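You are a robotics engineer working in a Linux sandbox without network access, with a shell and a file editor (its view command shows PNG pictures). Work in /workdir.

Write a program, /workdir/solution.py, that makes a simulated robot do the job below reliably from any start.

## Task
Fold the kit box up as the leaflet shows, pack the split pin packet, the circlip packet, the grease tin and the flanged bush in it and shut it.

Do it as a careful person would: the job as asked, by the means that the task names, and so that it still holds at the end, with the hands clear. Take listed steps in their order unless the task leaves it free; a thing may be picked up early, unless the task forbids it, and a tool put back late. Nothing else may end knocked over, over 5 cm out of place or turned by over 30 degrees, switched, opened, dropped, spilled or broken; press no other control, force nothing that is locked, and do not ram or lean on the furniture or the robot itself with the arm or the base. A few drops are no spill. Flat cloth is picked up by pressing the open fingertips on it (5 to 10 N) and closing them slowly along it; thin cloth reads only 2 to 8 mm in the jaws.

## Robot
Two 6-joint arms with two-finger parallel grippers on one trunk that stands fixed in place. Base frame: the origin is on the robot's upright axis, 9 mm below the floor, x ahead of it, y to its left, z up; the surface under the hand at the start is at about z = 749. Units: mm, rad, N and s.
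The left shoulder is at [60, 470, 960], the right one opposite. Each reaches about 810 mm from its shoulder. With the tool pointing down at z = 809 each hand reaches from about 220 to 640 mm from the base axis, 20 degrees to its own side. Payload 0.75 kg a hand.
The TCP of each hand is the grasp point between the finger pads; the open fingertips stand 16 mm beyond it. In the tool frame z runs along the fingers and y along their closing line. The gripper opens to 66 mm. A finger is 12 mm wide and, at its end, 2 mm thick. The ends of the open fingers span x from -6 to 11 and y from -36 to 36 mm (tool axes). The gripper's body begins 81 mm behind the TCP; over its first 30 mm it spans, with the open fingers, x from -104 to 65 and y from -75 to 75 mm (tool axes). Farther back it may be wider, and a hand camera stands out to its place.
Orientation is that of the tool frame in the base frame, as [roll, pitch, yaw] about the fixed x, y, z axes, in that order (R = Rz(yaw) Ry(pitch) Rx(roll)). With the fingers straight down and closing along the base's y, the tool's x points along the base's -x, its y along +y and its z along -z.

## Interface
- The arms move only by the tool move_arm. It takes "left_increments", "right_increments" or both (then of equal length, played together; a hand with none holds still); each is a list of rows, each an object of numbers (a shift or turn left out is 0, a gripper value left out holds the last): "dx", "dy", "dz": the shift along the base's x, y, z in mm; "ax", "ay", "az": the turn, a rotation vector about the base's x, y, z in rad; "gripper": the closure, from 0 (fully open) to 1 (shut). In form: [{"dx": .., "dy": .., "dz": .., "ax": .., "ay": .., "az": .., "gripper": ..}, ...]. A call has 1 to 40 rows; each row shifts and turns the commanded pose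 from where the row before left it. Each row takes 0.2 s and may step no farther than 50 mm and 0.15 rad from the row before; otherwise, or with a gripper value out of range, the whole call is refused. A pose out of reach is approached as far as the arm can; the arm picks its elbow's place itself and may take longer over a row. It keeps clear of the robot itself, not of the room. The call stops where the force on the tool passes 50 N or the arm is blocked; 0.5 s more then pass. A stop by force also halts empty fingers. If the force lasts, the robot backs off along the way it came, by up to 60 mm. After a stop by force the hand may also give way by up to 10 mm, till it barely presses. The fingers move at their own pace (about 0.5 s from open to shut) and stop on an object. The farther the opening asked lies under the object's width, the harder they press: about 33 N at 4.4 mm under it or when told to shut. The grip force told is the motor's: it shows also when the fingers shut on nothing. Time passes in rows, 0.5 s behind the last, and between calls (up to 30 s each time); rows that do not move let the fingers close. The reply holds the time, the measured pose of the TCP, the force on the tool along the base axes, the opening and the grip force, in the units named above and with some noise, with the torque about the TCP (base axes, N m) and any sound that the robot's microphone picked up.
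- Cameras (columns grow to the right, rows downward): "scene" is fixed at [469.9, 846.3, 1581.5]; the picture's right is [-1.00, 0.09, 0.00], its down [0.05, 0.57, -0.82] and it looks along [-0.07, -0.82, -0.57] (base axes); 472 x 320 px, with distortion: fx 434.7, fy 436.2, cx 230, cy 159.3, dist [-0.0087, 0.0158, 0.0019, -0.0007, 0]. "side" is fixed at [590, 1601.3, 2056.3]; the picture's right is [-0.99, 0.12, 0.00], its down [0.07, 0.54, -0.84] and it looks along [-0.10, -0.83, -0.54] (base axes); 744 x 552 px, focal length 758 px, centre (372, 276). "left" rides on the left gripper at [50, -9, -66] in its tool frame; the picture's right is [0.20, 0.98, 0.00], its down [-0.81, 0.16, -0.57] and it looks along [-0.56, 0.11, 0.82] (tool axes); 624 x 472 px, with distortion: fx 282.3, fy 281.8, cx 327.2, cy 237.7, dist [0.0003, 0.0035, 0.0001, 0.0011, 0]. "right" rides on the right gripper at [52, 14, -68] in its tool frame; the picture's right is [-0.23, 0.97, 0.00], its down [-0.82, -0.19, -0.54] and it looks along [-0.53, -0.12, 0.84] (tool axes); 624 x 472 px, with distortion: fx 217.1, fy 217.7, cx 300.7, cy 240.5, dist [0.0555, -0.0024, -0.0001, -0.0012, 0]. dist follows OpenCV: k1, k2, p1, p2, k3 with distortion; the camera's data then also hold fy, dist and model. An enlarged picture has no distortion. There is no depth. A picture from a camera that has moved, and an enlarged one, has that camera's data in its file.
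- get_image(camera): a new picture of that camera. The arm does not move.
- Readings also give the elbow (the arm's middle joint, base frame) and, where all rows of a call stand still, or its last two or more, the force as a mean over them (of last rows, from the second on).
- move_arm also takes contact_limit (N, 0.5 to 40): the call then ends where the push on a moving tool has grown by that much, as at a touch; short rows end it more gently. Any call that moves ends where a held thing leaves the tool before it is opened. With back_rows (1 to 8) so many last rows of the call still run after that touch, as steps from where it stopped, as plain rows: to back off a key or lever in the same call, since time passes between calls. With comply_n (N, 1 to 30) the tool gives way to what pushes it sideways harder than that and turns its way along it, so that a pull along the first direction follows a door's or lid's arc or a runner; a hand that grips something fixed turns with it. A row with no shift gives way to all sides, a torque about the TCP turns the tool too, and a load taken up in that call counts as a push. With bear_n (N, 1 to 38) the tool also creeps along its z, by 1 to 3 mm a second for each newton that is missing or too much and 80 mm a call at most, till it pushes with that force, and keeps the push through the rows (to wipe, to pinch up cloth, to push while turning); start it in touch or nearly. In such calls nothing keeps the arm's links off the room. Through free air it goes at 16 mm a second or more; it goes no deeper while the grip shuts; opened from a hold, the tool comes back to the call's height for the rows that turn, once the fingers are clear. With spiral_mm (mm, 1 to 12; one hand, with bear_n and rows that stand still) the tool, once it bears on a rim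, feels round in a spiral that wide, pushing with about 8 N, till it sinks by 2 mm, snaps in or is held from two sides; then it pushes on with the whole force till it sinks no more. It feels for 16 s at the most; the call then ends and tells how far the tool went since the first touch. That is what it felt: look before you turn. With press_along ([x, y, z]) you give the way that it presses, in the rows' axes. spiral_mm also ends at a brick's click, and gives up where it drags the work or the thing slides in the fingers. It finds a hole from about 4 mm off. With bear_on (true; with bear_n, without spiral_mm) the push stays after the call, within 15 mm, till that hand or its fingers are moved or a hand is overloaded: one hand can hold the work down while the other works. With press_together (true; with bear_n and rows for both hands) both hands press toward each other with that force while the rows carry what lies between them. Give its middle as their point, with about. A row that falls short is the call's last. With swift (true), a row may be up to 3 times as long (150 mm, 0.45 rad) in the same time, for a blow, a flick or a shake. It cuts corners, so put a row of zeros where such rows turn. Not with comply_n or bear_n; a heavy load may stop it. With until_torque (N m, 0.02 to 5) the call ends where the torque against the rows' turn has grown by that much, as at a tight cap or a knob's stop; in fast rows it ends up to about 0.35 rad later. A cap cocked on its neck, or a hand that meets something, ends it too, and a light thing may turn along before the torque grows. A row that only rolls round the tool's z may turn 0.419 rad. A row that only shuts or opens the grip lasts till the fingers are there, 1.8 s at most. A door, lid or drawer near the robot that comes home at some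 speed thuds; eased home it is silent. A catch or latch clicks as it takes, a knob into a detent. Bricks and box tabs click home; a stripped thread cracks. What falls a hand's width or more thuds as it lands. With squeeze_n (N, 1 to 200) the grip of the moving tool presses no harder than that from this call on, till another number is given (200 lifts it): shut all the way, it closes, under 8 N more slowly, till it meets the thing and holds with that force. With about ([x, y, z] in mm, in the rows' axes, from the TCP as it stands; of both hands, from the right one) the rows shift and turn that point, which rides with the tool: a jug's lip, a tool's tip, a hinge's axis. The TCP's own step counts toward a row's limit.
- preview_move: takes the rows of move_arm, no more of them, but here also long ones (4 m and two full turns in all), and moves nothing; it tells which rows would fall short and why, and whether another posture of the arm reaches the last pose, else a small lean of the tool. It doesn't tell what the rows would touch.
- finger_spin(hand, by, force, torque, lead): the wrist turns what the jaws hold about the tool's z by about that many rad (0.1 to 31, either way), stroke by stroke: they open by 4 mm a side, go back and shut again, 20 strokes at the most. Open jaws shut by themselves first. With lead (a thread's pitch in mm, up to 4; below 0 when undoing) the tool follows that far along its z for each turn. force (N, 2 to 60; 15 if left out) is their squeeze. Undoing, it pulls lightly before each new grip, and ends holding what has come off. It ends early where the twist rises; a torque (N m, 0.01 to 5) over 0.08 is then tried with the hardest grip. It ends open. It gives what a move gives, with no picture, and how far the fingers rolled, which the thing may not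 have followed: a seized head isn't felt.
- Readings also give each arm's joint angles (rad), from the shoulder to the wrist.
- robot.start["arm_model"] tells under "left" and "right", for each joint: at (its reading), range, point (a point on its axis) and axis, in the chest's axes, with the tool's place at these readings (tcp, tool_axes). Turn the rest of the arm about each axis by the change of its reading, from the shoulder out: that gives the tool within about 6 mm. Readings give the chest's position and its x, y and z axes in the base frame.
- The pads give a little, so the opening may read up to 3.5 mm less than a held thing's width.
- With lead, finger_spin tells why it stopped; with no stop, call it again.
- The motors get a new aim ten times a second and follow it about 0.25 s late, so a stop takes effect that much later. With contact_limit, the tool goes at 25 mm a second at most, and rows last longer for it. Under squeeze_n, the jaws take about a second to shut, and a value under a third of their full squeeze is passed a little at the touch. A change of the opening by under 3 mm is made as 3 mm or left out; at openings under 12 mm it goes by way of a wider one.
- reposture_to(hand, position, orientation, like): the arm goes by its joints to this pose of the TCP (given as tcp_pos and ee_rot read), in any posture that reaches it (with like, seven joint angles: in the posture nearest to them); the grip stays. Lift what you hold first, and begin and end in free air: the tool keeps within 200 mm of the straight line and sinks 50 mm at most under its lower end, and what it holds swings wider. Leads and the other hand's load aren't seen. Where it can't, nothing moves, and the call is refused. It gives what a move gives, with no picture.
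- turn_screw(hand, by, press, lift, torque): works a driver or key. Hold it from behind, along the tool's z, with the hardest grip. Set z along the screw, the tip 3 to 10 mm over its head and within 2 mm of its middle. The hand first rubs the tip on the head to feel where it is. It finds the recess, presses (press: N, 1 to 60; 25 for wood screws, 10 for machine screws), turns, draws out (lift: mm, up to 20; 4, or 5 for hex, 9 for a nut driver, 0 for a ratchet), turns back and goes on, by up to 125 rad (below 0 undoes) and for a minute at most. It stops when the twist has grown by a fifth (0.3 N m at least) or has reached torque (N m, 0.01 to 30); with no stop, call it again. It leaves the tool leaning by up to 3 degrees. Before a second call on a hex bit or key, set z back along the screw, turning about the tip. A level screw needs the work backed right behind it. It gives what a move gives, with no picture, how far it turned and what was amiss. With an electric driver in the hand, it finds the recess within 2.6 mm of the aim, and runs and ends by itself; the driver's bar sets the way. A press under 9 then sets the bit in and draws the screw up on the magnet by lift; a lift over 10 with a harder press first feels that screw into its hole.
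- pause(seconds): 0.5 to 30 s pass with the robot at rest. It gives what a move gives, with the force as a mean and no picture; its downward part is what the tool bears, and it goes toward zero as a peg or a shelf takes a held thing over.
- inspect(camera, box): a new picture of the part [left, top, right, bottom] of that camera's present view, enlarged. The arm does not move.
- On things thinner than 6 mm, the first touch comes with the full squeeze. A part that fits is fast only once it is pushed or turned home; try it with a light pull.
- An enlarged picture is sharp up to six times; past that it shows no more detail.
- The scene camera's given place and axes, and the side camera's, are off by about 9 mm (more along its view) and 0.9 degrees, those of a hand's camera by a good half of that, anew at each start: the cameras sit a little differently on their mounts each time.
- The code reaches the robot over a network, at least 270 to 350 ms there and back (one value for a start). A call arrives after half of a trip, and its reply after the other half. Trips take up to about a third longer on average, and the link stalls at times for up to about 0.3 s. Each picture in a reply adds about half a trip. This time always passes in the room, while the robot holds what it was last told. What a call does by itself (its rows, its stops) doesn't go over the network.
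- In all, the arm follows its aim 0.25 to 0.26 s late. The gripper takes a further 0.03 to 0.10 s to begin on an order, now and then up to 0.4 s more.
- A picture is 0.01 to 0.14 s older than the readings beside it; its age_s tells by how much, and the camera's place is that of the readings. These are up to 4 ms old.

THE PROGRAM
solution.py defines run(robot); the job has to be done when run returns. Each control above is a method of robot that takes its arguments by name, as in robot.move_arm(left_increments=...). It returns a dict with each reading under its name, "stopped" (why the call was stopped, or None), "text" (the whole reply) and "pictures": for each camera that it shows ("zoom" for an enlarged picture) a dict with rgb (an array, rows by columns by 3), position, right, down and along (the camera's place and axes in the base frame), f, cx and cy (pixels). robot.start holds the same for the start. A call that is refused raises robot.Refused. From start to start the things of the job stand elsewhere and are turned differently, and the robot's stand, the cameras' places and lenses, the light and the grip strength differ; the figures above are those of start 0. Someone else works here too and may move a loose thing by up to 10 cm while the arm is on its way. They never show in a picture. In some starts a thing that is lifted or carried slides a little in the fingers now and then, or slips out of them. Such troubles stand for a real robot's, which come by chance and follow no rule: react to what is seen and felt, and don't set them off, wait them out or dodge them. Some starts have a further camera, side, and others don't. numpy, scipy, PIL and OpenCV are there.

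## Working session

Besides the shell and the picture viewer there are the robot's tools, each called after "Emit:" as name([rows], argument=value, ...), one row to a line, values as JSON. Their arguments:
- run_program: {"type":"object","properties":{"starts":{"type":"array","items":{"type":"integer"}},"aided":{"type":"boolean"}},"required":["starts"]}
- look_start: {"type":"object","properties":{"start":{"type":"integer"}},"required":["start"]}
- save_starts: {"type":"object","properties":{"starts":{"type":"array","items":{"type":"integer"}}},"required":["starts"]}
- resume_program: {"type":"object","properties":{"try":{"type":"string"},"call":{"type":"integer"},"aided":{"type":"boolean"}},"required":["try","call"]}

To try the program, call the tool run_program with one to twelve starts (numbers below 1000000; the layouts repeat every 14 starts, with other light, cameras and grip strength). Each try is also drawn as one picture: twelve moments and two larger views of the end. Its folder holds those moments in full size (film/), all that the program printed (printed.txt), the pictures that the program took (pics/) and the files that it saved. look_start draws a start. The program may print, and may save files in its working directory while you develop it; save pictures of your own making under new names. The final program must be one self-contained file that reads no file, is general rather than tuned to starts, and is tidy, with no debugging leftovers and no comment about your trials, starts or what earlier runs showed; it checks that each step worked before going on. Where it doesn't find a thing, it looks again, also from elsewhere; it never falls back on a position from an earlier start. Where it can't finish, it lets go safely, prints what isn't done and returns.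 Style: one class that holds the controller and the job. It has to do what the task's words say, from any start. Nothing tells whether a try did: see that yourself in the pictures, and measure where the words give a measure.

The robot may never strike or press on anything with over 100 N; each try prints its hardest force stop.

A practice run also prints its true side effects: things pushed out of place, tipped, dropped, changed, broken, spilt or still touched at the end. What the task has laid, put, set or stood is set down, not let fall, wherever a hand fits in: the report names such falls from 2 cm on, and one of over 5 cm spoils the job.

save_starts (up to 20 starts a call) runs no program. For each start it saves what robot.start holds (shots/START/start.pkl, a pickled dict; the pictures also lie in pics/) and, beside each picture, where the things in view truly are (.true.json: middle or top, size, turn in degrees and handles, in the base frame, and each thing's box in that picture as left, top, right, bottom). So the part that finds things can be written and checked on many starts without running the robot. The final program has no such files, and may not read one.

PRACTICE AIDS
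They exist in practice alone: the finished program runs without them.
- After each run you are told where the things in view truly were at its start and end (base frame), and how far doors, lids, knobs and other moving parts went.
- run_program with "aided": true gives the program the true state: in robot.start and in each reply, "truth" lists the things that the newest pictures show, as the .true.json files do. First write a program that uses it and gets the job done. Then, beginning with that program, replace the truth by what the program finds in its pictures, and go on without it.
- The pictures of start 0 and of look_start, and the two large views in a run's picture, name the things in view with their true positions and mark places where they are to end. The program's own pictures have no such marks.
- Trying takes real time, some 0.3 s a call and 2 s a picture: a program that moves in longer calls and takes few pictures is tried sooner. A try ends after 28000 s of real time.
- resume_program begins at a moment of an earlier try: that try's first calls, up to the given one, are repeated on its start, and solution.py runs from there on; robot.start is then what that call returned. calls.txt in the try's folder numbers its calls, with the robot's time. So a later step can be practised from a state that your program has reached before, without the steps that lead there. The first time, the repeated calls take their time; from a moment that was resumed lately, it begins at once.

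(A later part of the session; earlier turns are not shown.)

```bash
cd /workdir && cat dev/core.py
```

```text
import itertools

import cv2
import numpy as np
from scipy.ndimage import map_coordinates
from scipy.optimize import least_squares
from scipy.spatial import ConvexHull
from scipy.spatial.transform import Rotation

inv, norm, rad, deg = np.linalg.inv, np.linalg.norm, np.radians, np.degrees
EX, EY, EZ = np.eye(3)


def rx(a):
    c, s = np.cos(a), np.sin(a)
    return np.array([[1, 0, 0], [0, c, -s], [0, s, c]])


def ry(a):
    c, s = np.cos(a), np.sin(a)
    return np.array([[c, 0, s], [0, 1, 0], [-s, 0, c]])


def rz(a):
    c, s = np.cos(a), np.sin(a)
    return np.array([[c, -s, 0], [s, c, 0], [0, 0, 1]])


def turn(vector):
    return cv2.Rodrigues(np.array(vector, float))[0]


def turn_of(matrix):
    return Rotation.from_matrix(matrix).as_rotvec()


def pose(rotation=None, place=(0, 0, 0)):
    frame = np.eye(4)
    frame[:3, 3] = place
    if rotation is not None:
        frame[:3, :3] = rotation
    return frame


def put(frame, points):
    return np.asarray(points, float) @ frame[:3, :3].T + frame[:3, 3]


def unit(vector):
    vector = np.asarray(vector, float)
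    return vector / np.maximum(norm(vector, axis=-1, keepdims=True), 1e-9)


def blend(first, second, share):
    swing = turn(share * turn_of(second[:3, :3] @ first[:3, :3].T))
    return pose(swing @ first[:3, :3], first[:3, 3] + share * (second[:3, 3] - first[:3, 3]))


def lattice(spans, step):
    axes = [np.linspace(low, high, int(np.ceil((high - low) / step)) + 1) for low, high in spans]
    return np.stack(np.meshgrid(*axes, indexing='ij'), -1).reshape(-1, len(spans))


def sample(image, pixels):
    return map_coordinates(image, [pixels[..., 1], pixels[..., 0]], order=1, mode='constant')


# The arms. Joint angles are mirrored for the left arm so that both share one model.
HANDS = {'left': -1, 'right': 1}
OTHER = {'left': 'right', 'right': 'left'}
UPPER_ARM, FOREARM, HAND = np.array([59.55, 0, 300]), 300.0, 199.8
LOW = np.array([-3.05, -1.81, 0.25, -3.05, -1.83, -3.05])
HIGH = np.array([3.05, 1.22, 3.10, 3.05, 2.19, 3.05])
GIVE = np.array([18, 4, 4, 40, 15, 40]) * 1e-3      # rad per N m
TIP = pose(place=(4.2, 0, 16))                         # the fingertips in the tool frame
OPEN = 66.0
FINGER = np.array([(x, y, z) for z, xs, ys in (
    (16, (-2, 10), (0, 2)), (-32, (-18, 21), (3, 22)), (-50, (-25, 29), (5, 26)),
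    (-62, (-25, 27), (5, 26)), (-80, (-20, 15), (5, 26))) for x in xs for y in ys], float)
FINGER_FACES = np.unique(ConvexHull(FINGER).equations.round(3), axis=0)
BLOCKS = np.array([((-38, 32), (-75, 75), (-112, -81)), ((-106, -30), (-25, 25), (-135, -84)),
                   ((-32, 32), (-38, 38), (-225, -110)), ((36, 68), (-32, 32), (-92, -56))], float)
BALL = 34 * np.r_[np.eye(3), -np.eye(3), unit(list(itertools.product((1, -1), repeat=3)))]
SHELL = np.concatenate([lattice(block, 30) for block in BLOCKS])

# The blank, in its own frame: x to the right, y toward the lid, z up from the bench.
# Each panel: its parent, a point on its crease, the crease's axis and its outline.
CARD = 3.0


def both_halves(half):
    return half + [(-x, y) for x, y in reversed(half)]


PANELS = {
    'floor': (None, None, None, both_halves([(101.5, -71.5), (101.5, 71.5)])),
    'front': ('floor', (0, -71.5), -EX, both_halves([(103, -120.7), (103, -77.5), (101.5, -71.5)])),
    'top': ('front', (0, -120.7), -EX, both_halves([(99, -127.7), (99, -120.7)])),
    'inner': ('top', (0, -127.7), -EX, both_halves(
        [(39, -174.8), (41, -177.7), (71, -177.7), (73, -174.8), (96.4, -174.8), (99, -127.7)])),
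    'back': ('floor', (0, 71.5), EX, both_halves([(101.3, 71.5), (101.3, 120.7)])),
    'lid': ('back', (0, 120.7), EX, both_halves([(97, 120.7), (97, 254.2)])),
    'flap': ('lid', (0, 254.2), EX, both_halves([(92.4, 254.2), (80.3, 294.3)])),
}
for _s in (1, -1):
    for _name, _parent, _point, _axis, _outline in (
            ('side', 'floor', (101.5, 0), -_s * EY,
             [(101.5, -68.2), (150.7, -68.2), (150.7, 68.2), (101.5, 68.2)]),
            ('front ear', ('side', _s), (126.7, -68.2), -EX,
             [(104.5, -128.4), (138.8, -128.4), (148.7, -108.3), (148.7, -68.2), (104.5, -68.2)]),
            ('back ear', ('side', _s), (126.7, 68.2), EX,
             [(104.5, 68.2), (148.7, 68.2), (148.7, 104.3), (138.8, 124.5), (104.5, 124.5)]),
            ('wing', 'lid', (97, 187), -_s * EY,
             [(97, 126.8), (104.2, 128), (113.4, 133.7), (122.6, 144.1), (130.6, 157.1),
              (137.8, 171.3), (137.8, 231.2), (97, 247.3)])):
        PANELS[_name, _s] = (_parent, (_s * _point[0], _point[1]), _axis,
                             [(_s * x, y) for x, y in _outline][::_s])
CREASES = [name for name in PANELS if name != 'floor']


class Core:
    """Controller."""
    squeeze = 200

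    def __init__(self, robot):
        self.robot = robot
        self.now = robot.start
        chest = np.array(robot.start['chest position'])
        self.shoulder = {h: chest + robot.start['arm_model'][h]['point'][1] for h in HANDS}
        self.zero = {h: np.zeros(6) for h in HANDS}          # true joint angles less the readings
        self.mount = {}                                      # each hand camera in its tool frame
        self.aim = {h: self.reading(h) for h in HANDS}       # the commanded pose, as summed up here
        self.drift = {h: np.zeros(6) for h in HANDS}         # the way each joint last moved
        self.push = {h: np.zeros(3) for h in HANDS}
        self.width = {h: self.now[h + '_gripper_width'] for h in HANDS}
        self.goal = {h: self.joints(h) for h in HANDS}
        self.lag, self.lag_spread = {}, {}
        for hand in HANDS:
            self.lag[hand] = np.r_[0, 0, 8, 0, 0, 0, 2.5, 2, 6, 1.5, 3, 4, 2, 4, 2, 1.4, np.zeros(6)]
            spread = np.r_[3, 3, 4, 15, 15, 8, .5, .5, 5, 1, 2, 2, 1, 2, 1, .4, np.ones(6)]
            self.lag_spread[hand] = np.diag(spread ** 2)
            self.mount[hand] = inv(self.reading(hand)) @ self.lens_pose(robot.start['pictures'][hand])
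        self.fixed = {name: self.lens_pose(shot) for name, shot in robot.start['pictures'].items()
                      if name not in HANDS}
        self.lens = {name: {k: v for k, v in shot.items() if k != 'rgb'}
                     for name, shot in robot.start['pictures'].items()}
        self.box = None
        self.fold = dict.fromkeys(CREASES, 0.0)

    # ------------------------------------------------------------------ kinematics

    def chain(self, hand, q):
        """The joints' axes, a point on each axis, and the tool frame."""
        waist = rz(q[0])
        elbow = self.shoulder[hand] + waist @ ry(q[1]) @ UPPER_ARM
        fore = waist @ ry(q[1] + q[2]) @ rz(q[3])
        wrist = elbow + FOREARM * fore[:, 2]
        tool = fore @ ry(q[4]) @ rz(q[5])
        axes = np.array([EZ, waist[:, 1], waist[:, 1], fore[:, 2], fore[:, 1], tool[:, 2]])
        points = np.array([self.shoulder[hand]] * 2 + [elbow] + [wrist] * 3)
        return axes, points, pose(tool, wrist + HAND * tool[:, 2])

    def solve(self, hand, tool, near):
        """The joint angles nearest to `near` for a tool frame; out of reach, the stretched arm."""
        wrist = tool[:3, 3] - HAND * tool[:3, 2] - self.shoulder[hand]
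        upper, crank = norm(UPPER_ARM), np.arctan2(UPPER_ARM[0], UPPER_ARM[2])
        bend = np.arccos(np.clip((wrist @ wrist - upper ** 2 - FOREARM ** 2) / (2 * upper * FOREARM), -1, 1))
        lean = (np.arctan2(np.hypot(*wrist[:2]), wrist[2])
                - np.arctan2(FOREARM * np.sin(bend), upper + FOREARM * np.cos(bend)))
        waist = np.arctan2(wrist[1], wrist[0])
        m = (rz(waist) @ ry(lean + bend)).T @ tool[:3, :3]
        q = np.array([waist, lean - crank, bend + crank, np.arctan2(m[1, 2], m[0, 2]),
                      np.arccos(np.clip(m[2, 2], -1, 1)), np.arctan2(m[2, 1], -m[2, 0])])
        if near is None:
            return q
        flipped = q + [0, 0, 0, np.pi, -2 * q[4], np.pi]
        options = [near + (x - near + np.pi) % (2 * np.pi) - np.pi for x in (q, flipped)]
        return min(options, key=lambda x: np.abs(x - near).sum())

    def reading(self, hand):
        return pose(Rotation.from_euler('xyz', self.now[hand + '_ee_rot']).as_matrix(),
                    self.now[hand + '_tcp_pos'])

    def joints(self, hand):
        s = HANDS[hand]
        told = np.delete(self.now[hand + '_joint angles'], 2) * [s, 1, 1, s, 1, s]
        tool = self.reading(hand)
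        axes, points, model = self.chain(hand, told)
        miss = np.r_[(tool[:3, 3] - model[:3, 3]) / .1, turn_of(tool[:3, :3] @ model[:3, :3].T) / 1e-3]
        slope = np.r_[np.cross(axes, model[:3, 3] - points).T / .1, axes.T / 1e-3]
        return told + np.linalg.solve(slope.T @ slope + np.eye(6) / 7e-4 ** 2, slope.T @ miss)

    def tip_at(self, hand, q):
        return self.chain(hand, q + self.zero[hand])[2] @ TIP

    def joints_for(self, hand, tip, near):
        zero = self.zero[hand]
        return self.solve(hand, tip @ inv(TIP), None if near is None else near + zero) - zero

    def tip(self, hand):
        """Where the fingertips truly are."""
        return self.tip_at(hand, self.joints(hand))

    def wanted(self, hand):
        """Where the fingertips were last sent."""
        return self.tip_at(hand, self.goal[hand])

    # ------------------------------------------------------------------ motion

    def lag_terms(self, hand, q, drift, relief=0):
        """Maps the lag model (aim offset, sag, friction, local rest) to each joint's lag in rad."""
        axes, points, tool = self.chain(hand, q)
        weights = ((1, .79, .27 * points[1] + .73 * points[2]), (2, .73, .37 * points[2] + .63 * points[3]),
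                   (5, .96, put(tool, (-15, 0, -106))))
        load = np.zeros(6)
        for last, mass, place in weights:
            load[:last + 1] += (np.cross(place - points, -9.81e-3 * mass * EZ) * axes).sum(1)[:last + 1]
        slope = np.r_[np.cross(axes, tool[:3, 3] - points).T * 1e-3, axes.T * .2]
        offset = np.linalg.solve(slope.T @ slope + 1e-4 * np.eye(6), slope.T) * [1, 1, 1, .2, .2, .2]
        return 1e-3 * np.c_[offset, np.diag(load)[:, [1, 2, 4]], -np.diag(drift),
                            -np.eye(6)[1] * drift * np.abs(load - relief), np.eye(6)]

    def learn_lag(self, hand, travel):
        """Kalman update of the lag model from an arm at rest in free air."""
        q = self.joints(hand)
        terms = self.lag_terms(hand, q, self.drift[hand])
        axes, points, tool = self.chain(hand, q)
        slope = np.r_[np.cross(axes, tool[:3, 3] - points).T / .6, axes.T / 4e-3]
        miss = slope @ (q - self.solve(hand, self.aim[hand], q) - terms @ self.lag[hand])
        terms = slope @ terms
        spread = self.lag_spread[hand]
        spread[-6:, -6:] += np.diag([1, 2, 3, 2, 2, 2]) ** 2 * min(1, .1 + 3 * travel)
        gain = spread @ terms.T @ inv(terms @ spread @ terms.T + np.eye(6))
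        self.lag[hand] = self.lag[hand] + gain @ miss
        self.lag_spread[hand] = spread - gain @ terms @ spread

    def row(self, hand, q, push, width):
        """The rows that bring the joints to q, with the fingertips pushing as asked."""
        self.drift[hand] = np.clip(self.drift[hand] + (q - self.goal[hand]) / 8e-4, -1, 1)
        self.goal[hand], self.push[hand], self.width[hand] = q, push, width
        axes, points, tool = self.chain(hand, q)
        torque = np.cross(axes, (tool @ TIP)[:3, 3] - points) @ push * 1e-3
        order = q - self.lag_terms(hand, q, self.drift[hand], torque) @ self.lag[hand] + GIVE * torque
        aim, last = self.chain(hand, order)[2], self.aim[hand]
        self.aim[hand] = aim
        step = np.r_[aim[:3, 3] - last[:3, 3], turn_of(aim[:3, :3] @ last[:3, :3].T)]
        row = dict(zip(('dx', 'dy', 'dz', 'ax', 'ay', 'az'), step.tolist()))
        return dict(row, gripper=float(np.clip(1 - width / OPEN, 0, 1)))

    def play(self, tracks, free=True):
        """Plays one list of (joints, push, width) for each hand, a row for each entry."""
        before = dict(self.goal)
        length = max(map(len, tracks.values()))
        calls = -(-length // 40)
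        for part in np.array_split(np.arange(length), calls):
            rows = {hand + '_increments': [self.row(hand, *track[min(k, len(track) - 1)]) for k in part]
                    for hand, track in tracks.items()}
            self.now = self.robot.move_arm(**rows, squeeze_n=self.squeeze)
            faults = [f'{key}: {text}' for key, text in self.now.items() if 'out of reach' in key]
            if self.now['stopped'] or faults:
                for hand in tracks:
                    self.resume(hand)
                raise RuntimeError(f"a move fell short ({self.now['stopped'] or faults[0]})")
        for hand in tracks:
            if free and norm(self.push[hand]) < .01:
                self.learn_lag(hand, np.abs(self.goal[hand] - before[hand]).max())

    def resume(self, hand):
        """After a stop the commanded pose is unknown: take it up again from the readings."""
        self.goal[hand], self.aim[hand] = self.joints(hand), self.reading(hand)
        self.push[hand] = np.zeros(3)
        self.lag[hand][:6] = 0
        self.lag_spread[hand][:6, :6] += np.diag([15, 15, 15, 40, 40, 40]) ** 2

    def track(self, hand, tips, speed, push=None, width=None):
        """Rows through the fingertip poses, eased in and out; push and width change on the way."""
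        rate, last = min(.55, speed / 60), self.wanted(hand)
        postures, places, times = [self.goal[hand]], [-1], [0]
        for index, tip in enumerate(tips):
            length, angle = norm(tip[:3, 3] - last[:3, 3]), norm(turn_of(tip[:3, :3] @ last[:3, :3].T))
            count = int(max(length / 8, angle / .03)) + 1
            for share in np.arange(1, count + 1) / count:
                q = self.joints_for(hand, blend(last, tip, share), postures[-1])
                times.append(times[-1] + max(length / count / speed, angle / count / rate,
                                             np.abs(q - postures[-1]).max() / rate / 1.2, 1e-3))
                postures.append(q)
                places.append(index - 1 + share)
            last = tip
        postures = np.array(postures)
        if (postures[1:] < LOW).any() or (postures[1:] > HIGH).any():
            raise RuntimeError(f'the {hand} hand cannot reach')
        count = int(np.ceil(times[-1] / .2)) + 2
        pace = np.minimum(1, np.minimum(np.arange(1, count + 1) / 2, np.arange(count, 0, -1) / 3))
        push = self.push[hand] if push is None else np.array(push, float)
        widths = np.atleast_1d(self.width[hand] if width is None else width)
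        return [(np.array([np.interp(share * times[-1], times, column) for column in postures.T]),
                 self.push[hand] + share * (push - self.push[hand]),
                 np.interp(np.interp(share * times[-1], times, places), np.arange(len(widths)), widths))
                for share in np.cumsum(pace) / pace.sum()]

    def move(self, hand, *tips, speed=100, push=None, width=None, free=True):
        self.play({hand: self.track(hand, tips or [self.wanted(hand)], speed, push, width)}, free)

    def settle(self, hand, within=1.0):
        for _ in range(3):
            if norm(self.tip(hand)[:3, 3] - self.wanted(hand)[:3, 3]) < within:
                break
            goal, self.goal[hand] = self.goal[hand], self.joints(hand)
            self.play({hand: [(goal, self.push[hand], self.width[hand])]})

    def swing(self, hand, q, width=None):
        """Goes through free air by the joints."""
        start = self.goal[hand]
        tips = [self.tip_at(hand, start + share * (q - start)) for share in np.linspace(0, 1, 13)[1:]]
        self.move(hand, *tips, speed=170, width=width)

    # ------------------------------------------------------------------ cameras

    @staticmethod
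    def lens_pose(shot):
        u, _, v = np.linalg.svd(np.c_[shot['right'], shot['down'], shot['along']])
        return pose(u @ v, shot['position'])

    @staticmethod
    def pixels(shot, points):
        """Projects points given in the camera's frame."""
        depth = np.maximum(points[..., 2], 1e-3)
        x, y = points[..., 0] / depth, points[..., 1] / depth
        k = shot.get('dist', np.zeros(5))
        r = np.minimum(x * x + y * y, 3.5)
        gain = 1 + r * (k[0] + r * (k[1] + r * k[4]))
        a, b = np.clip(x, -2, 2), np.clip(y, -2, 2)
        u = x * gain + 2 * k[2] * a * b + k[3] * (r + 2 * a * a)
        v = y * gain + 2 * k[3] * a * b + k[2] * (r + 2 * b * b)
        return np.stack([shot['f'] * u + shot['cx'], shot.get('fy', shot['f']) * v + shot['cy']], -1)

    def hulls(self, hand, q, width):
        """The arm as convex lumps, each given by its corners."""
        _, points, tool = self.chain(hand, q + self.zero[hand])
        return ([put(tool, (FINGER + width / 2 * EY) * [1, s, 1]) for s in (1, -1)]
                + [put(tool, list(itertools.product(*block))) for block in BLOCKS]
                + [np.r_[points[k] + BALL, points[k + 1] + BALL] for k in (1, 2)])

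    def shoot(self, camera, about=None, radius=200):
        """A picture with its true camera pose and a mask of what the arms leave in sight."""
        if about is None:
            shot = dict(self.robot.get_image(camera=camera)['pictures'][camera])
        else:
            lens = self.lens[camera]
            centre = put(inv(self.fixed[camera]), about)
            middle, reach = self.pixels(lens, centre), lens['f'] * radius / centre[2] * np.array([1.25, .85])
            size = 2 * np.array([lens['cx'], lens['cy']])
            frame = np.r_[np.clip(middle - reach, 0, size - 40), np.clip(middle + reach, 30, size - 10)]
            shot = dict(self.robot.inspect(camera=camera, box=[int(v) for v in frame])['pictures']['zoom'])
        shot['name'] = camera
        if camera in HANDS:
            shot['q'] = self.joints(camera)
            shot['pose'] = self.chain(camera, shot['q'] + self.zero[camera])[2] @ self.mount[camera]
        else:
            shot['pose'] = self.fixed[camera]
        image = shot['rgb'].astype('f4')
        shot['tan'] = cv2.GaussianBlur(image[..., 0] - image[..., 2], (0, 0), .8)
        shot['hue'] = cv2.GaussianBlur(shot['tan'] / (image.sum(2) + 60), (0, 0), 1.5)
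        hidden = np.zeros(image.shape[:2], 'u1')
        for hand in HANDS:
            lumps = self.hulls(hand, self.joints(hand), self.now[hand + '_gripper_width'])
            for lump in lumps[:2] if hand == camera else lumps:
                lump = put(inv(shot['pose']), lump)
                if lump[:, 2].max() > 20:
                    lump[:, 2] = np.maximum(lump[:, 2], 3)
                    corners = np.clip(self.pixels(shot, lump), -2e4, 2e4).astype('i4')
                    cv2.fillConvexPoly(hidden, cv2.convexHull(corners), 1)
        hidden[[0, -1]] = hidden[:, [0, -1]] = 1
        shot['free'] = 1 - cv2.dilate(hidden, np.ones((9, 9))).astype('f4')
        return shot

    # ------------------------------------------------------------------ the card in pictures

    @staticmethod
    def frames(fold):
        """Takes each panel from the flat blank to its folded place."""
        frames = {'floor': np.eye(4)}
        for name in CREASES:
            parent, point, axis, _ = PANELS[name]
            swing, point = turn(axis * rad(fold[name])), np.array([*point, CARD / 2])
            frames[name] = frames[parent] @ pose(swing, point - swing @ point)
        return frames

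    @staticmethod
    def hits(frames, eye, points):
        """How far along each ray from the eye (1 at its point) the card is first met."""
        first = np.full(len(points), np.inf)
        for name, frame in frames.items():
            back = inv(frame)
            start = put(back, eye)
            rays = put(back, points) - start
            share = ((CARD if start[2] > 0 else 0) - start[2]) / np.where(np.abs(rays[:, 2]) < 1e-9, 1e-9, rays[:, 2])
            spots = start[:2] + share[:, None] * rays[:, :2]
            ring = cv2.convexHull(np.array(PANELS[name][3], 'f4'))[:, 0]
            sides, offsets = np.roll(ring, -1, 0) - ring, spots[:, None] - ring
            inside = (sides[:, 0] * offsets[..., 1] - sides[:, 1] * offsets[..., 0] > -.5 * norm(sides, axis=1)).all(1)
            first = np.where(inside & (share > 0), np.minimum(first, share), first)
        return first

    def rims(self, shot, box, fold, step=5):
        """Points where a face of the card should be seen to end: panel, flat point, way out."""
        frames, eye = self.frames(fold), put(inv(box), shot['pose'][:3, 3])
        owner, flat, outward, cut = [], [], [], []
        for index, (name, panel) in enumerate(PANELS.items()):
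            seen_from = put(inv(frames[name]), eye)
            creases = [p for key, p in PANELS.items() if p[0] == name or key == name != 'floor']
            ring = np.c_[panel[3], np.full(len(panel[3]), CARD if seen_from[2] > 0 else 0)]
            for a, b in zip(ring, np.roll(ring, -1, 0)):
                length, way, sight = norm(b - a), unit(b - a), unit(seen_from - (a + b) / 2)
                if length < 8 or abs(sight[2]) < .15:
                    continue
                out = np.cross(way, EZ)
                creased = any(abs(p[2] @ way) > .99 and abs((a[:2] - p[1]) @ out[:2]) < 1 for p in creases)
                for along in np.linspace(2.5, length - 2.5, int(length / step) + 1):
                    owner.append(index)
                    flat.append(a + along * way)
                    outward.append(out)
                    cut.append(not creased and CARD * (sight @ out) * shot['f'] > 1.5 * norm(seen_from - a))
        owner, flat, outward, cut = map(np.array, (owner, flat, outward, cut))
        points = self.folded(frames, owner, flat)
        far = norm(points - eye, axis=1)
        clear = self.hits(frames, eye, self.folded(frames, owner, flat - 2 * outward)) > 1 - 2 / far
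        clear &= self.hits(frames, eye, points) > 1 - 2 / far
        alone = np.all([np.isinf(self.hits(frames, eye, self.folded(frames, owner, flat + d * outward)))
                        for d in (3, 7)], 0)
        local = put(inv(shot['pose']) @ box, points)
        keep = clear & (cut | alone) & (local[:, 2] > .55 * norm(local[:, :2], axis=1))
        return owner[keep], flat[keep], outward[keep]

    @staticmethod
    def folded(frames, owner, flat):
        stack = np.array([frames[name] for name in PANELS])[owner]
        return np.einsum('nij,nj->ni', stack[:, :3, :3], flat) + stack[:, :3, 3]

    def match(self, shot, box, fold, reach):
        """Looks across each expected rim, `reach` pixels either way, for the end of the card's colour."""
        owner, flat, outward = self.rims(shot, box, fold)
        frames, view = self.frames(fold), inv(shot['pose']) @ box
        spot, ahead, beyond = (self.pixels(shot, put(view, self.folded(frames, owner, flat + d)))
                               for d in (0, np.cross(outward, EZ), outward))
        across = unit((ahead - spot)[:, ::-1] * [1, -1])
        across *= np.sign((across * (beyond - spot)).sum(1))[:, None]
        steps = np.arange(-reach - 1, reach + 1.1, .5)
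        line = spot[:, None] + across[:, None] * steps[:, None]
        tan = sample(shot['tan'], line)
        fall = (tan[:, :-2] - tan[:, 2:]) * (sample(shot['free'], line)[:, 1:-1] > .99)
        peak = (fall * (1 - .5 * (steps[1:-1] / (reach + 1)) ** 2))[:, 1:-1].argmax(1) + 1
        a, b, c = (fall[np.arange(len(spot)), peak + k] for k in (-1, 0, 1))
        shift = steps[peak + 1] + np.clip(.25 * (a - c) / np.minimum(a - 2 * b + c, -1e-6), -.5, .5)
        sought = sample(shot['free'], spot) > .99
        found = sought & (b > 3) & (b >= a) & (b >= c)
        return dict(owner=owner[found], flat=flat[found], across=across[found], sought=owner[sought],
                    spot=(spot + across * shift[:, None])[found])

    def misses(self, shot, found, view, frames):
        """How many pixels each matched rim lies from where a model puts it."""
        model = self.pixels(shot, put(view, self.folded(frames, found['owner'], found['flat'])))
        return ((model - found['spot']) * found['across']).sum(1)

    def align(self, shot, slack):
        """The camera's pose from the flat blank, starting up to `slack` rad off."""
        _, flat, outward = self.rims(shot, self.box, self.fold, step=8)
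        view, frames = inv(shot['pose']) @ self.box, self.frames(self.fold)
        grid = np.arange(-slack, slack + 1e-6, 4 / shot['f'])
        swings = Rotation.from_rotvec(list(itertools.product(grid, grid, np.linspace(-.6, .6, 5) * slack))).as_matrix()
        inner, outer = (self.pixels(shot, put(view, flat + d * outward) @ swings.transpose(0, 2, 1)) for d in (-4, 4))
        score = (np.clip(sample(shot['hue'], inner) - sample(shot['hue'], outer), -.06, .06)
                 * sample(shot['free'], inner) * sample(shot['free'], outer)).sum(1)
        shot['pose'] = shot['pose'] @ pose(swings[score.argmax()].T)
        for reach in (10, 5, 3, 2):
            found, start = self.match(shot, self.box, self.fold, reach), shot['pose']

            def moved(x):
                return start @ pose(turn(x[:3] / 200), x[3:])
            fit = least_squares(lambda x: np.r_[self.misses(shot, found, inv(moved(x)) @ self.box, frames), x * .03],
                                np.zeros(6), loss='cauchy', f_scale=reach / 5)
            shot['pose'] = moved(fit.x)
        shot['weight'] = np.linalg.cholesky(inv(.4 * inv(fit.jac.T @ fit.jac + 1e-4 * np.eye(6)) + .1 * np.eye(6))).T
        good = (np.abs(fit.fun[:-6]) < .8).sum()
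        return good > 50 and good > .6 * len(found['sought'])

    # ------------------------------------------------------------------ calibration

    def park(self, hand):
        """Lifts the hand and draws it back to its own side."""
        self.swing(hand, np.array([.3 * HANDS[hand] - .25 * (hand == 'left'), -.2, 1.85, 0, 1.45, 0]))

    def viewpoints(self, hand, count):
        """Postures that look at the blank and between them pin down the joints' zero errors."""
        random, middle = np.random.default_rng(0), put(self.box, (0, 40, 0))
        heading = np.arctan2(*(middle - self.shoulder[hand])[1::-1])
        options = []
        for _ in range(4000):
            lean = turn((random.uniform(-.7, .7), random.uniform(-.9, .35), 0))
            tool = rz(heading) @ lean @ rz(random.uniform(-1.7, 1.7)) @ ry(np.pi)
            sight = tool @ self.mount[hand][:3, :3] @ unit((0, -.35, 1))
            place = middle - sight * random.uniform(200, 340) - tool @ self.mount[hand][:3, 3]
            q = self.solve(hand, pose(tool, place), None)
            wrist = place - HAND * tool[:, 2]
            if (q[2] > .55 and .45 < q[4] < 2 and abs(q[3]) < 1.3 and abs(q[5]) < 2 and sight[2] < -.6
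                    and place[2] > middle[2] + 110 and min(place[0], wrist[0]) > 260
                    and put(inv(self.box), wrist)[1] < 200):
                axes, points, frame = self.chain(hand, q)
                eye = put(frame, self.mount[hand][:3, 3])
                axes, points = np.r_[axes, tool.T, [EZ]], np.r_[points, [eye] * 3, [middle]]
                slope = np.c_[np.r_[np.cross(axes, eye - points).T, 200 * axes.T] * .03,
                              np.r_[np.c_[tool, np.eye(3)], np.zeros((3, 6))] * 5]
                options.append((q, slope.T @ slope))
                if len(options) == 150:
                    break
        known, chosen = np.eye(16), []
        for _ in range(min(count, len(options))):
            q, gain = options.pop(int(np.argmax([np.linalg.slogdet(known + gain)[1] for _, gain in options])))
            known = known + gain
            chosen.append(q)
        return sorted(chosen, key=lambda q: q[5])

    def calibrate(self):
        """Finds the joints' zero errors, the cameras' seats and the blank's pose in one fit."""
        told, rough, views = dict(self.mount), self.box, []
        spread = np.r_[np.tile([.03, .015, .02, .05, .05, .05, .008, .008, .008, 4, 4, 4], 2), .1, 30, 30, 20]

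        def unpack(x):
            x = x * spread
            for k, hand in enumerate(HANDS):
                own = x[12 * k:12 * k + 12]
                self.zero[hand], self.mount[hand] = own[:6], told[hand] @ pose(turn(own[6:9]), own[9:])
            self.box = rough @ pose(rz(x[24]), x[25:])

        def errors(x):
            unpack(x)
            parts = [x]
            for hand, q, seen, weight in views:
                gap = inv(self.box @ seen) @ self.chain(hand, q + self.zero[hand])[2] @ self.mount[hand]
                parts.append(weight @ np.r_[200 * turn_of(gap[:3, :3]), gap[:3, 3]])
            return np.concatenate(parts)

        x = np.zeros(len(spread))
        for hand in ('right', 'left'):
            for q in self.viewpoints(hand, 9):
                self.swing(hand, q, width=OPEN)
                self.now = self.robot.pause(seconds=.5)
                shot = self.shoot(hand)
                if self.align(shot, .14 if sum(view[0] == hand for view in views) < 4 else .05):
                    views.append((hand, shot['q'], inv(self.box) @ shot['pose'], shot['weight']))
                    x = least_squares(errors, x, loss='soft_l1', f_scale=2, max_nfev=15).x
                    unpack(x)
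            self.park(hand)
        rest = errors(x)[len(x):].reshape(-1, 6)
        print('calibration', len(views), np.round(norm(rest, axis=1), 1))
        for camera in self.fixed:
            shot = self.shoot(camera, put(self.box, (0, 50, 0)), 240)
            if self.align(shot, .04):
                self.fixed[camera] = shot['pose']
            else:
                print('no fit', camera)
```

```bash
cd /workdir && cat dev/job.py && cat dev/dbg.py
```

```text
from core import *

RIGHT, LEFT = 'right', 'left'
LENGTH = {'side': 49.2, 'wing': 40.8, 'flap': 40.1, 'inner': 47.1}
FRONT = ('front', 'top', 'inner')


def ray(angle):
    return np.array([np.cos(rad(angle)), 0, np.sin(rad(angle))])


def held(point, lean=0, flip=1, slant=0):
    """Fingertips at a point, closing along x, leaning toward x and slanting toward y (degrees)."""
    return pose(ry(rad(lean)) @ rx(rad(-slant)) @ np.c_[flip * EY, flip * EX, -EZ], point)


def raised(tip, height):
    return pose(place=(0, 0, height)) @ tip


def backed(tip, way):
    return tip @ pose(place=(0, 0, -way))


def ranked(*choices):
    """All combinations of the choices, each a dict of value and cost, the cheapest first."""
    return sorted(((sum(c[v] for c, v in zip(choices, values)), values) for values in itertools.product(*choices)),
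                  key=lambda entry: entry[0])


def costs(values, rate=0, best=0):
    return {value: rate * abs(value - best) if rate else 0 for value in values}


FLIPS = costs((1, -1))


class Job(Core):
    things = np.zeros((0, 3))

    def crease(self, name, along=0, fold=None):
        """A frame on a crease: x runs out over the flat panel, z stands on its parent's inner face."""
        parent, point, axis, _ = PANELS[name]
        out = np.cross(EZ, axis)
        return (self.box @ self.frames({**self.fold, **(fold or {})})[parent]
                @ pose(np.c_[out, -axis, EZ], np.r_[point, CARD / 2] + along * np.abs(axis)))

    def pointing(self, hand, place, lean, swivel, roll):
        """The tool's axes when it leans toward its own shoulder, or `swivel` degrees off that way."""
        heading = np.arctan2(*(self.shoulder[hand] - place)[1::-1]) + rad(swivel)
        return rz(heading) @ ry(rad(lean)) @ rz(rad(roll - swivel)) @ rx(np.pi)

    # ------------------------------------------------------------------ room

    def arm_cloud(self, hand, q=None, width=None):
        _, points, tool = self.chain(hand, (self.goal[hand] if q is None else q) + self.zero[hand])
        finger = FINGER + (self.width[hand] if width is None else width) / 2 * EY
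        return np.concatenate([put(tool, np.r_[SHELL, finger, finger * [1, -1, 1]]),
                               *(spot + BALL for spot in np.linspace(points[2], points[3], 8))])

    def card_cloud(self, without=(), fold=None):
        frames = self.frames({**self.fold, **(fold or {})})
        cloud = np.concatenate([
            put(frames[name], lattice([*zip(np.min(panel[3], 0), np.max(panel[3], 0)), (1.5, 1.5)], 12))
            for name, panel in PANELS.items() if name not in without])
        return put(self.box, cloud[cloud[:, 2] > 9])

    def room(self, hand, q, width, rigid, card):
        """What an arm's posture has to spare, in about mm, and what limits it."""
        _, points, tool = self.chain(hand, q + self.zero[hand])
        finger = FINGER + width / 2 * EY
        shell = put(tool, np.r_[SHELL, finger, finger * [1, -1, 1]])
        height = shell[:, 2] - self.box[2, 3]
        rooms = dict(limits=60 * np.minimum(q - LOW, HIGH - q).min() - 2, wrist=60 * (q[4] - .15),
                     platform=np.maximum(shell[:, 0] - 185, shell[:, 2] - 845).min(),
                     bench=min(2 * (height[:len(SHELL)].min() - 3), 10 * (height.min() + 4)))
        for name, cloud, margin in (('thing', rigid, 8), ('card', card, -3)):
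            if len(cloud) and min(rooms.values()) > 0:
                local = (cloud - tool[:3, 3]) @ tool[:3, :3]
                outside = np.maximum(BLOCKS[:, None, :, 0] - local, local - BLOCKS[:, None, :, 1])
                local[:, 1] = np.abs(local[:, 1]) - width / 2
                way = unit(points[3] - points[2])
                along = np.clip((cloud - points[2]) @ way, 0, FOREARM)
                rooms[name] = min((norm(np.maximum(outside, 0), axis=2) + np.minimum(outside.max(2), 0)).min(),
                                  (local @ FINGER_FACES[:, :3].T + FINGER_FACES[:, 3]).max(1).min(),
                                  norm(cloud - points[2] - along[:, None] * way, axis=1).min() - 34) - margin
        return min((value, name) for name, value in rooms.items())

    def postures(self, hand, tips, q=None):
        for tip in tips:
            q = self.joints_for(hand, tip, q)
            yield q

    def choose(self, hand, path, options, width=OPEN, rigid=None, card=()):
        """The option whose path has the most room for its cost."""
        rigid = np.r_[self.things, self.arm_cloud(OTHER[hand]) if rigid is None else rigid]
        best, found = -np.inf, None
        why = {}
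        for cost, option in options:
            least = (18, '')
            if least[0] - cost <= best:
                break
            for q in self.postures(hand, path(*option)):
                least = min(least, self.room(hand, q, width, rigid, card))
                if least[0] <= max(best + cost, 0):
                    why[least[1]] = why.get(least[1], 0) + 1
                    break
            else:
                best, found, note = least[0] - cost, option, least
        if found is None:
            raise RuntimeError(f'the {hand} hand has no room {why}')
        print('  choose', hand[0], found, note[1], round(note[0]))
        return found

    def reach(self, hand, tip, width, height=40):
        """Goes up, across and down to a fingertip pose, clear of everything."""
        rigid, card = np.r_[self.things, self.arm_cloud(OTHER[hand])], self.card_cloud()
        here, last = self.wanted(hand), self.joints_for(hand, tip, None)
        routes = []
        for level, detour in itertools.product((70, 100, 140, 190, 250), (0, .5, 1)):
            level += self.box[2, 3]
            up, over = raised(here, max(level - here[2, 3], 0)), raised(tip, max(level - tip[2, 3], height))
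            a, b = self.joints_for(hand, up, self.goal[hand]), self.joints_for(hand, over, last)
            shares = np.linspace(0, 1, 13)[:, None]
            across = a + shares * (b - a) + 4 * detour * shares * (1 - shares) * (self.parked(hand) - (a + b) / 2)
            least = min(self.room(hand, q, OPEN, np.r_[rigid, card], ())[0] for q in across)
            routes.append((min(least, 12) - 4 * detour - level / 60, least,
                           [up] + [self.tip_at(hand, q) for q in across[1:]]))
        _, least, tips = max(routes, key=lambda route: route[0])
        if least < -5:
            raise RuntimeError(f'the {hand} hand has no free way')
        self.move(hand, *tips, speed=170, push=(0, 0, 0), width=(self.width[hand], width))
        self.move(hand, tip, speed=70)
        self.settle(hand)

    def parked(self, hand):
        return np.array([.3 * HANDS[hand] - .25 * (hand == 'left'), -.2, 1.85, 0, 1.45, 0])

    def away(self, hand):
        self.reach(hand, self.tip_at(hand, self.parked(hand)), self.width[hand], 0)

    def lift(self, hand, height=60):
        self.move(hand, raised(self.wanted(hand), 4), speed=20, push=(0, 0, 0), free=False)
        self.move(hand, raised(self.wanted(hand), height))

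    def swept(self, hand, tips, width):
        return np.concatenate([self.arm_cloud(hand, q, width) for q in self.postures(hand, tips)])

    def stand(self, hand, spots, width, rigid=None, card=None):
        """Where the fingertips can stand on the flat card; open, they stand level."""
        def path(spot, lean, swivel, roll):
            place = put(self.box, (*spot, CARD))
            axes = self.pointing(hand, place, lean, swivel, roll + swivel)
            tip = pose(axes, place + (5 * abs(axes[2, 0]) + 2 * abs(axes[2, 1])) * EZ)
            return [tip, raised(tip, 35), raised(tip, 70)]
        options = ranked(spots, costs((0, 15, 25, 35, 45), .1), costs(range(-60, 61, 30), .02),
                         costs((0,) if width else (-135, -90, -45, 0, 45, 90, 135), .01))
        return path(*self.choose(hand, path, options, width, rigid, self.card_cloud() if card is None else card))[0]

    def press(self, hand, tip, width, force=14):
        self.reach(hand, raised(tip, 6), width)
        self.move(hand, tip, speed=15, push=(0, 0, -force))

    def shift(self, target):
        spots = {(x, y): norm((x, y - 40)) / 20 for x in (-40, 0, 40) for y in (0, 40, 95, 150)}
        tip = self.stand(RIGHT, spots, OPEN)
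        end = target @ inv(self.box) @ tip
        self.press(RIGHT, tip, OPEN)
        way = unit(end[:3, 3] - tip[:3, 3])
        self.move(RIGHT, push=4 * way - 14 * EZ)
        self.move(RIGHT, end, speed=30)
        self.tell('dragged', RIGHT)
        self.move(RIGHT, pose(place=(self.tip(RIGHT) - end)[:3, 3] * [1, 1, 0]) @ end, speed=30, push=-14 * EZ)
        self.lift(RIGHT)
        self.look()

    # ------------------------------------------------------------------ flat panels

    def prise(self, name, length, alongs, foot=None, top=38):
        """Raises a flat panel by its edge: one finger stands on its parent, the other draws the edge in."""
        foot = length - 59 if foot is None else foot

        def span(lean, width, flip, along, slant):
            low = CARD / 2 + 5 * abs(np.sin(rad(slant))) * np.cos(rad(lean)) + 2 * np.sin(rad(max(lean, 0)))
            return self.crease(name, along) @ held(np.array([foot, 0, low]) + width / 2 * ray(lean), -lean, flip, slant)

        def path(*way):
            return [span(lean, length - foot + 1 + foot * lean / 90, *way) for lean in np.linspace(0, top, 6)]
        way = self.choose(RIGHT, path, ranked(FLIPS, alongs, costs(range(-20, 21, 10), .2)), card=self.card_cloud([name]))
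        width = length - foot + 5
        down = span(-166 / width, width, *way)
        self.squeeze = 8
        self.reach(RIGHT, raised(down, 5), width + 1)
        self.move(RIGHT, down, speed=10, push=(0, 0, -16))
        self.move(RIGHT, width=0)
        self.tell('caught', RIGHT)
        self.move(RIGHT, *path(*way)[1:], speed=20)
        self.tell('prised', RIGHT)
        self.move(RIGHT, span(top, width, *way), speed=20, width=width + 2, push=(0, 0, -3))
        self.move(RIGHT, *[span(lean, width, *way) for lean in np.linspace(top, 20, 4)[1:]], speed=30)
        self.move(RIGHT, raised(self.wanted(RIGHT), 8), speed=20, push=(0, 0, 0))
        self.move(RIGHT, raised(span(0, width, *way), 50))
        self.look()

    def bend(self, name, length, final, alongs):
        """Takes a half raised panel by its faces and turns it about its crease."""
        angle = self.fold[name]
        depth = min(17, length * np.sin(rad(angle)) - 3)

        def closing(now, flip, along, slant, lean):
            skew = rad(90 - now - lean)
            width = depth * np.tan(skew) + CARD / np.cos(skew)
            point = length * ray(now) - depth * ray(90 - lean) - (width / 2 - 1) * ray(-lean)
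            return self.crease(name, along) @ held(point, lean, flip, slant), width

        def turning(now, flip, along, slant):
            return self.crease(name, along) @ held((length - depth) * ray(now), 90 - now, flip, slant)

        def path(*way):
            return [closing(angle, *way)[0]] + [turning(now, *way[:3]) for now in np.linspace(90 - way[3], final, 7)]
        way = self.choose(RIGHT, path, ranked(FLIPS, alongs, costs(range(-30, 31, 10), .2), costs((10, 5, 0), .2, 10)), 20)
        tips, widths = zip(*[closing(now, *way) for now in np.linspace(angle, 90 - way[3], 6)])
        self.squeeze = 30
        self.reach(RIGHT, tips[0], min(widths[0] + 20, OPEN))
        self.move(RIGHT, width=0, free=False)
        self.move(RIGHT, *tips[:2], speed=8, free=False)
        self.move(RIGHT, *tips[2:], speed=15, free=False)
        self.tell('pinched', RIGHT)
        self.move(RIGHT, *path(*way)[2:], speed=20, free=False)
        self.tell('bent', RIGHT)
        return way[:3], length - depth

    def let_back(self, name, way, radius, start):
        flip, along, slant = way
        self.move(RIGHT, *[self.crease(name, along) @ held(radius * ray(now), 90 - now, flip, slant)
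                           for now in np.linspace(start, 80, 5)[1:]], speed=25, free=False)
        self.move(RIGHT, width=30, free=False)
        self.move(RIGHT, backed(self.wanted(RIGHT), 45))
        self.look()

    def fold_side(self, side):
        name, alongs = ('side', side), costs((-45, -20, 0, 20, 45), .05)
        self.prise(name, 49.2, alongs)
        way, radius = self.bend(name, 49.2, 138, alongs)
        self.robot.pause(seconds=8)
        self.let_back(name, way, radius, 138)

    # ------------------------------------------------------------------ one hand holds, one pushes

    def pressing(self, hand):
        return self.push[hand][2] < -5

    def clear(self, hand):
        if self.pressing(hand):
            self.lift(hand)
        if np.abs(self.goal[hand] - self.parked(hand)).max() > .05:
            self.away(hand)

    def team_up(self, hand, path, options, width, spots, moving, folds):
        """Chooses a way for one hand, and sets the other on the card where it is out of that way."""
        holder, card = OTHER[hand], self.card_cloud(moving)
        stance = OPEN if holder == RIGHT else 0
        sweep = np.concatenate([self.card_cloud(fold=fold) for fold in folds])
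        if self.pressing(holder) and self.room(holder, self.goal[holder], stance, (), sweep)[0] > 0:
            try:
                return self.choose(hand, path, options, width, None, card)
            except RuntimeError as error:
                print('  ', error)
        for _ in range(3):
            way = self.choose(hand, path, options, width, self.things, card)
            try:
                stand = self.stand(holder, spots, stance, self.swept(hand, path(*way), width), sweep)
            except RuntimeError as error:
                print('  ', error)
                options = [option for option in options if option[1] != way]
                continue
            self.clear(hand)
            if self.pressing(holder):
                self.lift(holder)
            self.press(holder, stand, stance, 30 if stance else 14)
            return way
        raise RuntimeError('the hands have no room')

    def fold_ear(self, name):
        side, start = ('side', name[1]), self.fold[name]
        folds = [{name: angle, side: np.interp(angle, (0, 90), (self.fold[side], 84))}
                 for angle in np.linspace(start, 138, 9)]

        def path(flip, radius):
            tips = [self.crease(name, 4 * name[1], fold) @ pose(ry(-rad(fold[name]))) for fold in folds]
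            up = np.sign(tips[0][2, 1])
            tips = [tip @ pose(np.c_[flip * up * EX, flip * EZ, -up * EY], radius * EX) for tip in tips]
            return [raised(tips[0], 50)] + tips + [raised(tips[5], 50)]
        corner = self.crease(name)[:3, 3]
        spots = {(x, y): max(0, 220 - norm(put(self.box, (x, y, 0)) - corner)) / 40
                 for x in (-80, -40, 0, 40, 80) for y in (-160, -100, -40, 30)}
        tips = path(*self.team_up(RIGHT, path, ranked(FLIPS, costs((40, 32), .2, 40)), 20, spots, [name, side], folds[::2]))[1:-1]
        self.squeeze = 30
        self.reach(RIGHT, tips[0], 40)
        self.move(RIGHT, width=0, free=False)
        self.tell('ear', RIGHT)
        self.move(RIGHT, *tips[1:], speed=35, free=False)
        self.tell('ear', RIGHT)
        self.robot.pause(seconds=4)
        self.move(RIGHT, *tips[-2:4:-1], speed=35, free=False)
        self.move(RIGHT, width=30, free=False)
        self.move(RIGHT, raised(self.wanted(RIGHT), 50))
        self.look()

    def push_front(self):
        start = np.array([self.fold[name] for name in FRONT])
        stages = np.array([start, start + (9, 5, 20), (25, 8, 72), (40, 8, 75), (56, 9, 77), (72, 10, 80), (86, 14, 82), (88, 30, 86)])
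        folds = [dict(zip(FRONT, stage)) for stage in stages]
        points = [49.2 * ray(a) + 7 * ray(b) + np.interp(a, (0, 86), (22, 32)) * ray(c) - 2 * ray(c + 90)
                  for a, b, c in stages.cumsum(1)]
        points.insert(0, points[0] + 25 * EX)
        options = ranked({1: 0}, costs((-80, -60), .1, -80), costs(range(20, 51, 5), .2, 45), costs(range(-40, 41, 10), .1))
        spots = {(x, y): abs(x + 20) / 40 + y / 5 for x in (-50, -20, 20, 50) for y in (10, 25, 40)}

        def path(flip, along, lean, slant):
            return [self.crease('front', along) @ held(point - OPEN / 2 * ray(-lean), lean, flip, slant)
                    for point in [points[0] + 50 * EZ, *points]]
        hand, tips = LEFT, path(*self.team_up(LEFT, path, options, OPEN, spots, FRONT, folds[::2]))[1:]
        self.reach(hand, tips[0], OPEN)
        self.move(hand, *tips[1:], speed=30, free=False)
        self.tell('front', hand)

    def hook(self):
        self.lift(RIGHT)
        self.look()
        corner = 49.2 * ray(self.fold['front']) + 7 * ray(self.fold['front'] + 20)
        widths = (50, 44, 34, 0)

        def path(flip, along, slant):
            rears = [corner + 35 * ray(angle) for angle in (165, 200, 228)]
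            middles = [rear + width / 2 * EX for rear, width in zip(rears, widths)] + [(-3.5, 0, 22)]
            return [self.crease('front', along) @ held(middle, 0, flip, slant) for middle in middles]
        tips = path(*self.choose(RIGHT, path, ranked(FLIPS, costs((0, 20, 40, 60), .05), costs((-20, -10, 0, 10, 20), .2)), 50))
        self.squeeze = 200
        self.reach(RIGHT, raised(tips[0], 4), widths[0])
        self.move(RIGHT, *tips[:3], speed=15, width=widths[:3], push=(0, 0, -10))
        self.tell('hook', RIGHT)
        self.snap('h')
        self.move(LEFT, backed(raised(self.wanted(LEFT), 15), 50))
        self.clear(LEFT)
        self.mark('hooked')
        self.move(RIGHT, tips[3], speed=25, width=0)
        self.tell('hook', RIGHT)
        self.snap('h')
        self.move(RIGHT, push=(0, 0, -25))
        self.tell('hook', RIGHT)
        self.mark('squeezed')
        self.move(RIGHT, push=(0, 0, 0), free=False)
        self.move(RIGHT, width=26, free=False)
        self.snap('h')
        self.tell('hook', RIGHT)
"""Development helpers: state snapshots for resume_program, truth printing."""
import pickle,numpy as np,cv2,os,glob
from core import *
np.set_printoptions(suppress=True,linewidth=200,precision=1)
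NAMES={'front wall':'front','wall top':'top','inner wall':'inner','back wall':'back','lid':'lid','lid flap':'flap'}
for w,s in HANDS.items():
    NAMES.update({w+' side':('side',s),w+' front ear':('front ear',s),w+' back ear':('back ear',s),w+' lid wing':('wing',s)})
def short(k): return k if isinstance(k,str) else 'LR'[k[1]>0]+''.join(w[0] for w in k[0].split())
class Spy:
    def __init__(s,robot): s.r=robot;s.start=robot.start;s.Refused=robot.Refused;s.n=0;s.last=robot.start;s.trace=[]
    def __getattr__(s,name):
        def f(**k):
            s.n+=1;s.last=getattr(s.r,name)(**k)
            s.trace.append((s.n,name,{a:b for a,b in s.last.items() if a!='pictures'}))
            for a in s.last:
                if any(w in a for w in('sound','hear','micro')): print('  SOUND',s.n,s.last[a])
            return s.last
        return f
class Dbg:
    def truth(s): return {t['name']:t for t in s.robot.last.get('truth',[])}
    def true_fold(s): return {NAMES[n[8:]]:t['now'] for n,t in s.truth().items() if n[8:] in NAMES}
    def true_box(s):
        b=s.truth().get('kit box');return None if b is None else pose(rz(rad(b['yaw'])),np.array(b['centre'])-[0,0,1.5])
    def tell(s,tag,*hands):
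        o=f'[{s.robot.n}] {tag}:';b=s.truth().get('kit box')
        if b: d=inv(s.box)@s.__dict__.get("off",np.eye(4))@s.true_box();o+=' box%s y%.0f t%s'%(d[:3,3].round().astype(int),deg(np.arctan2(d[1,0],d[0,0])),b['tilt'])
        old=s.__dict__.setdefault('told',{});new={k:v for k,v in s.true_fold().items() if abs(v-old.get(k,0))>1.5};old.update(new)
        o+=' '+' '.join(f'{short(k)}={v:.0f}' for k,v in sorted(new.items(),key=lambda x:short(x[0])))
        for h in hands: o+=f" | {h[0]} {put(inv(s.box),s.tip(h)[:3,3])} e{s.box[:3,:3].T@(s.tip(h)-s.wanted(h))[:3,3]} F{(s.box[:3,:3].T@s.now[h+'_force']).round().astype(int)} w{s.now[h+'_gripper_width']:.0f} g{s.now[h+'_grasp_force']:.0f}"
        print(' '.join(o.split()),flush=True)
    def mark(s,name):
        pickle.dump(({k:v for k,v in s.__dict__.items() if k!='robot'},s.robot.n),open(f'state_{name}.pkl','wb'));print('MARK',name,s.robot.n,flush=True)
    @classmethod
    def restore(cls,robot,run,name):
        s=cls.__new__(cls);d,n=pickle.load(open(f'/workdir/runs/{run}/state_{name}.pkl','rb'));s.__dict__.update(d);s.robot=Spy(robot);s.robot.n=n;return s
    def snap(s,tag,cam='scene',at=(0,0,30),r=130):
        sh=s.shoot(cam) if cam in HANDS else s.shoot(cam,put(s.box,at),r);cv2.imwrite(f'v{s.robot.n:03d}_{tag}.png',sh['rgb'][...,::-1]);return sh
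    def at(s,p,z=(0,0,-1),y=(1,0,0)):
        z=unit(z);x=unit(np.cross(y,z));return s.box@pose(np.c_[x,np.cross(z,x),z],p)
    def to(s,h,T,width=None):
        q=s.joints_for(h,T,None);print('  q',h,np.round(q,2).tolist());s.swing(h,q,width)
    def play(s,tracks,free=True):
        super().play(tracks,free)
        with open('lag.pkl','ab') as f:
            for h in tracks:
                q=s.joints(h);ax,pt,T=s.chain(h,q);J=np.cross(ax,(T@TIP)[:3,3]-pt)*1e-3
                pickle.dump(dict(n=s.robot.n,h=h,q=q,e=q-s.solve(h,s.aim[h],q)-s.lag_terms(h,q,0*q)@s.lag[h],d=s.drift[h].copy(),t=J@s.now[h+'_force'],p=s.push[h]),f)
    def upright(s,h,p,bend=.6):
        P=put(s.box,p);d=s.box[:3,:3].T@unit((s.shoulder[h]-P)*[1,1,0])
        for a in range(0,80,3):
            z=lean(a,d)
            if s.joints_for(h,s.at(p,z,np.cross(d,EZ)),None)[2]>bend: return z,np.cross(d,EZ)
def guarded(f):
    def run(robot):
        try: f(robot)
        except Exception as e:
            import traceback;print('ERROR',repr(e),[(x.name,x.lineno) for x in traceback.extract_tb(e.__traceback__)][1:])
    return run
def lean(a,d=(1,0,0)): return -np.cos(rad(a))*EZ-np.sin(rad(a))*unit(d)
from job import *
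class X(Dbg,Job):
    def look(s):
        if 'off' not in s.__dict__: s.off=pose(place=(s.box-s.true_box())[:3,3]+[0,0,1.4])
        if 'kit box' not in s.truth() or len(s.true_fold())<14: s.robot.get_image(camera='side' if 'side' in s.fixed else 'scene')
        s.box=s.off@s.true_box();s.fold.update(s.true_fold());s.tell('look %s %d'%(s.box[:2,3].round(),s.truth()['kit box']['yaw']))
R,L='right','left'
```

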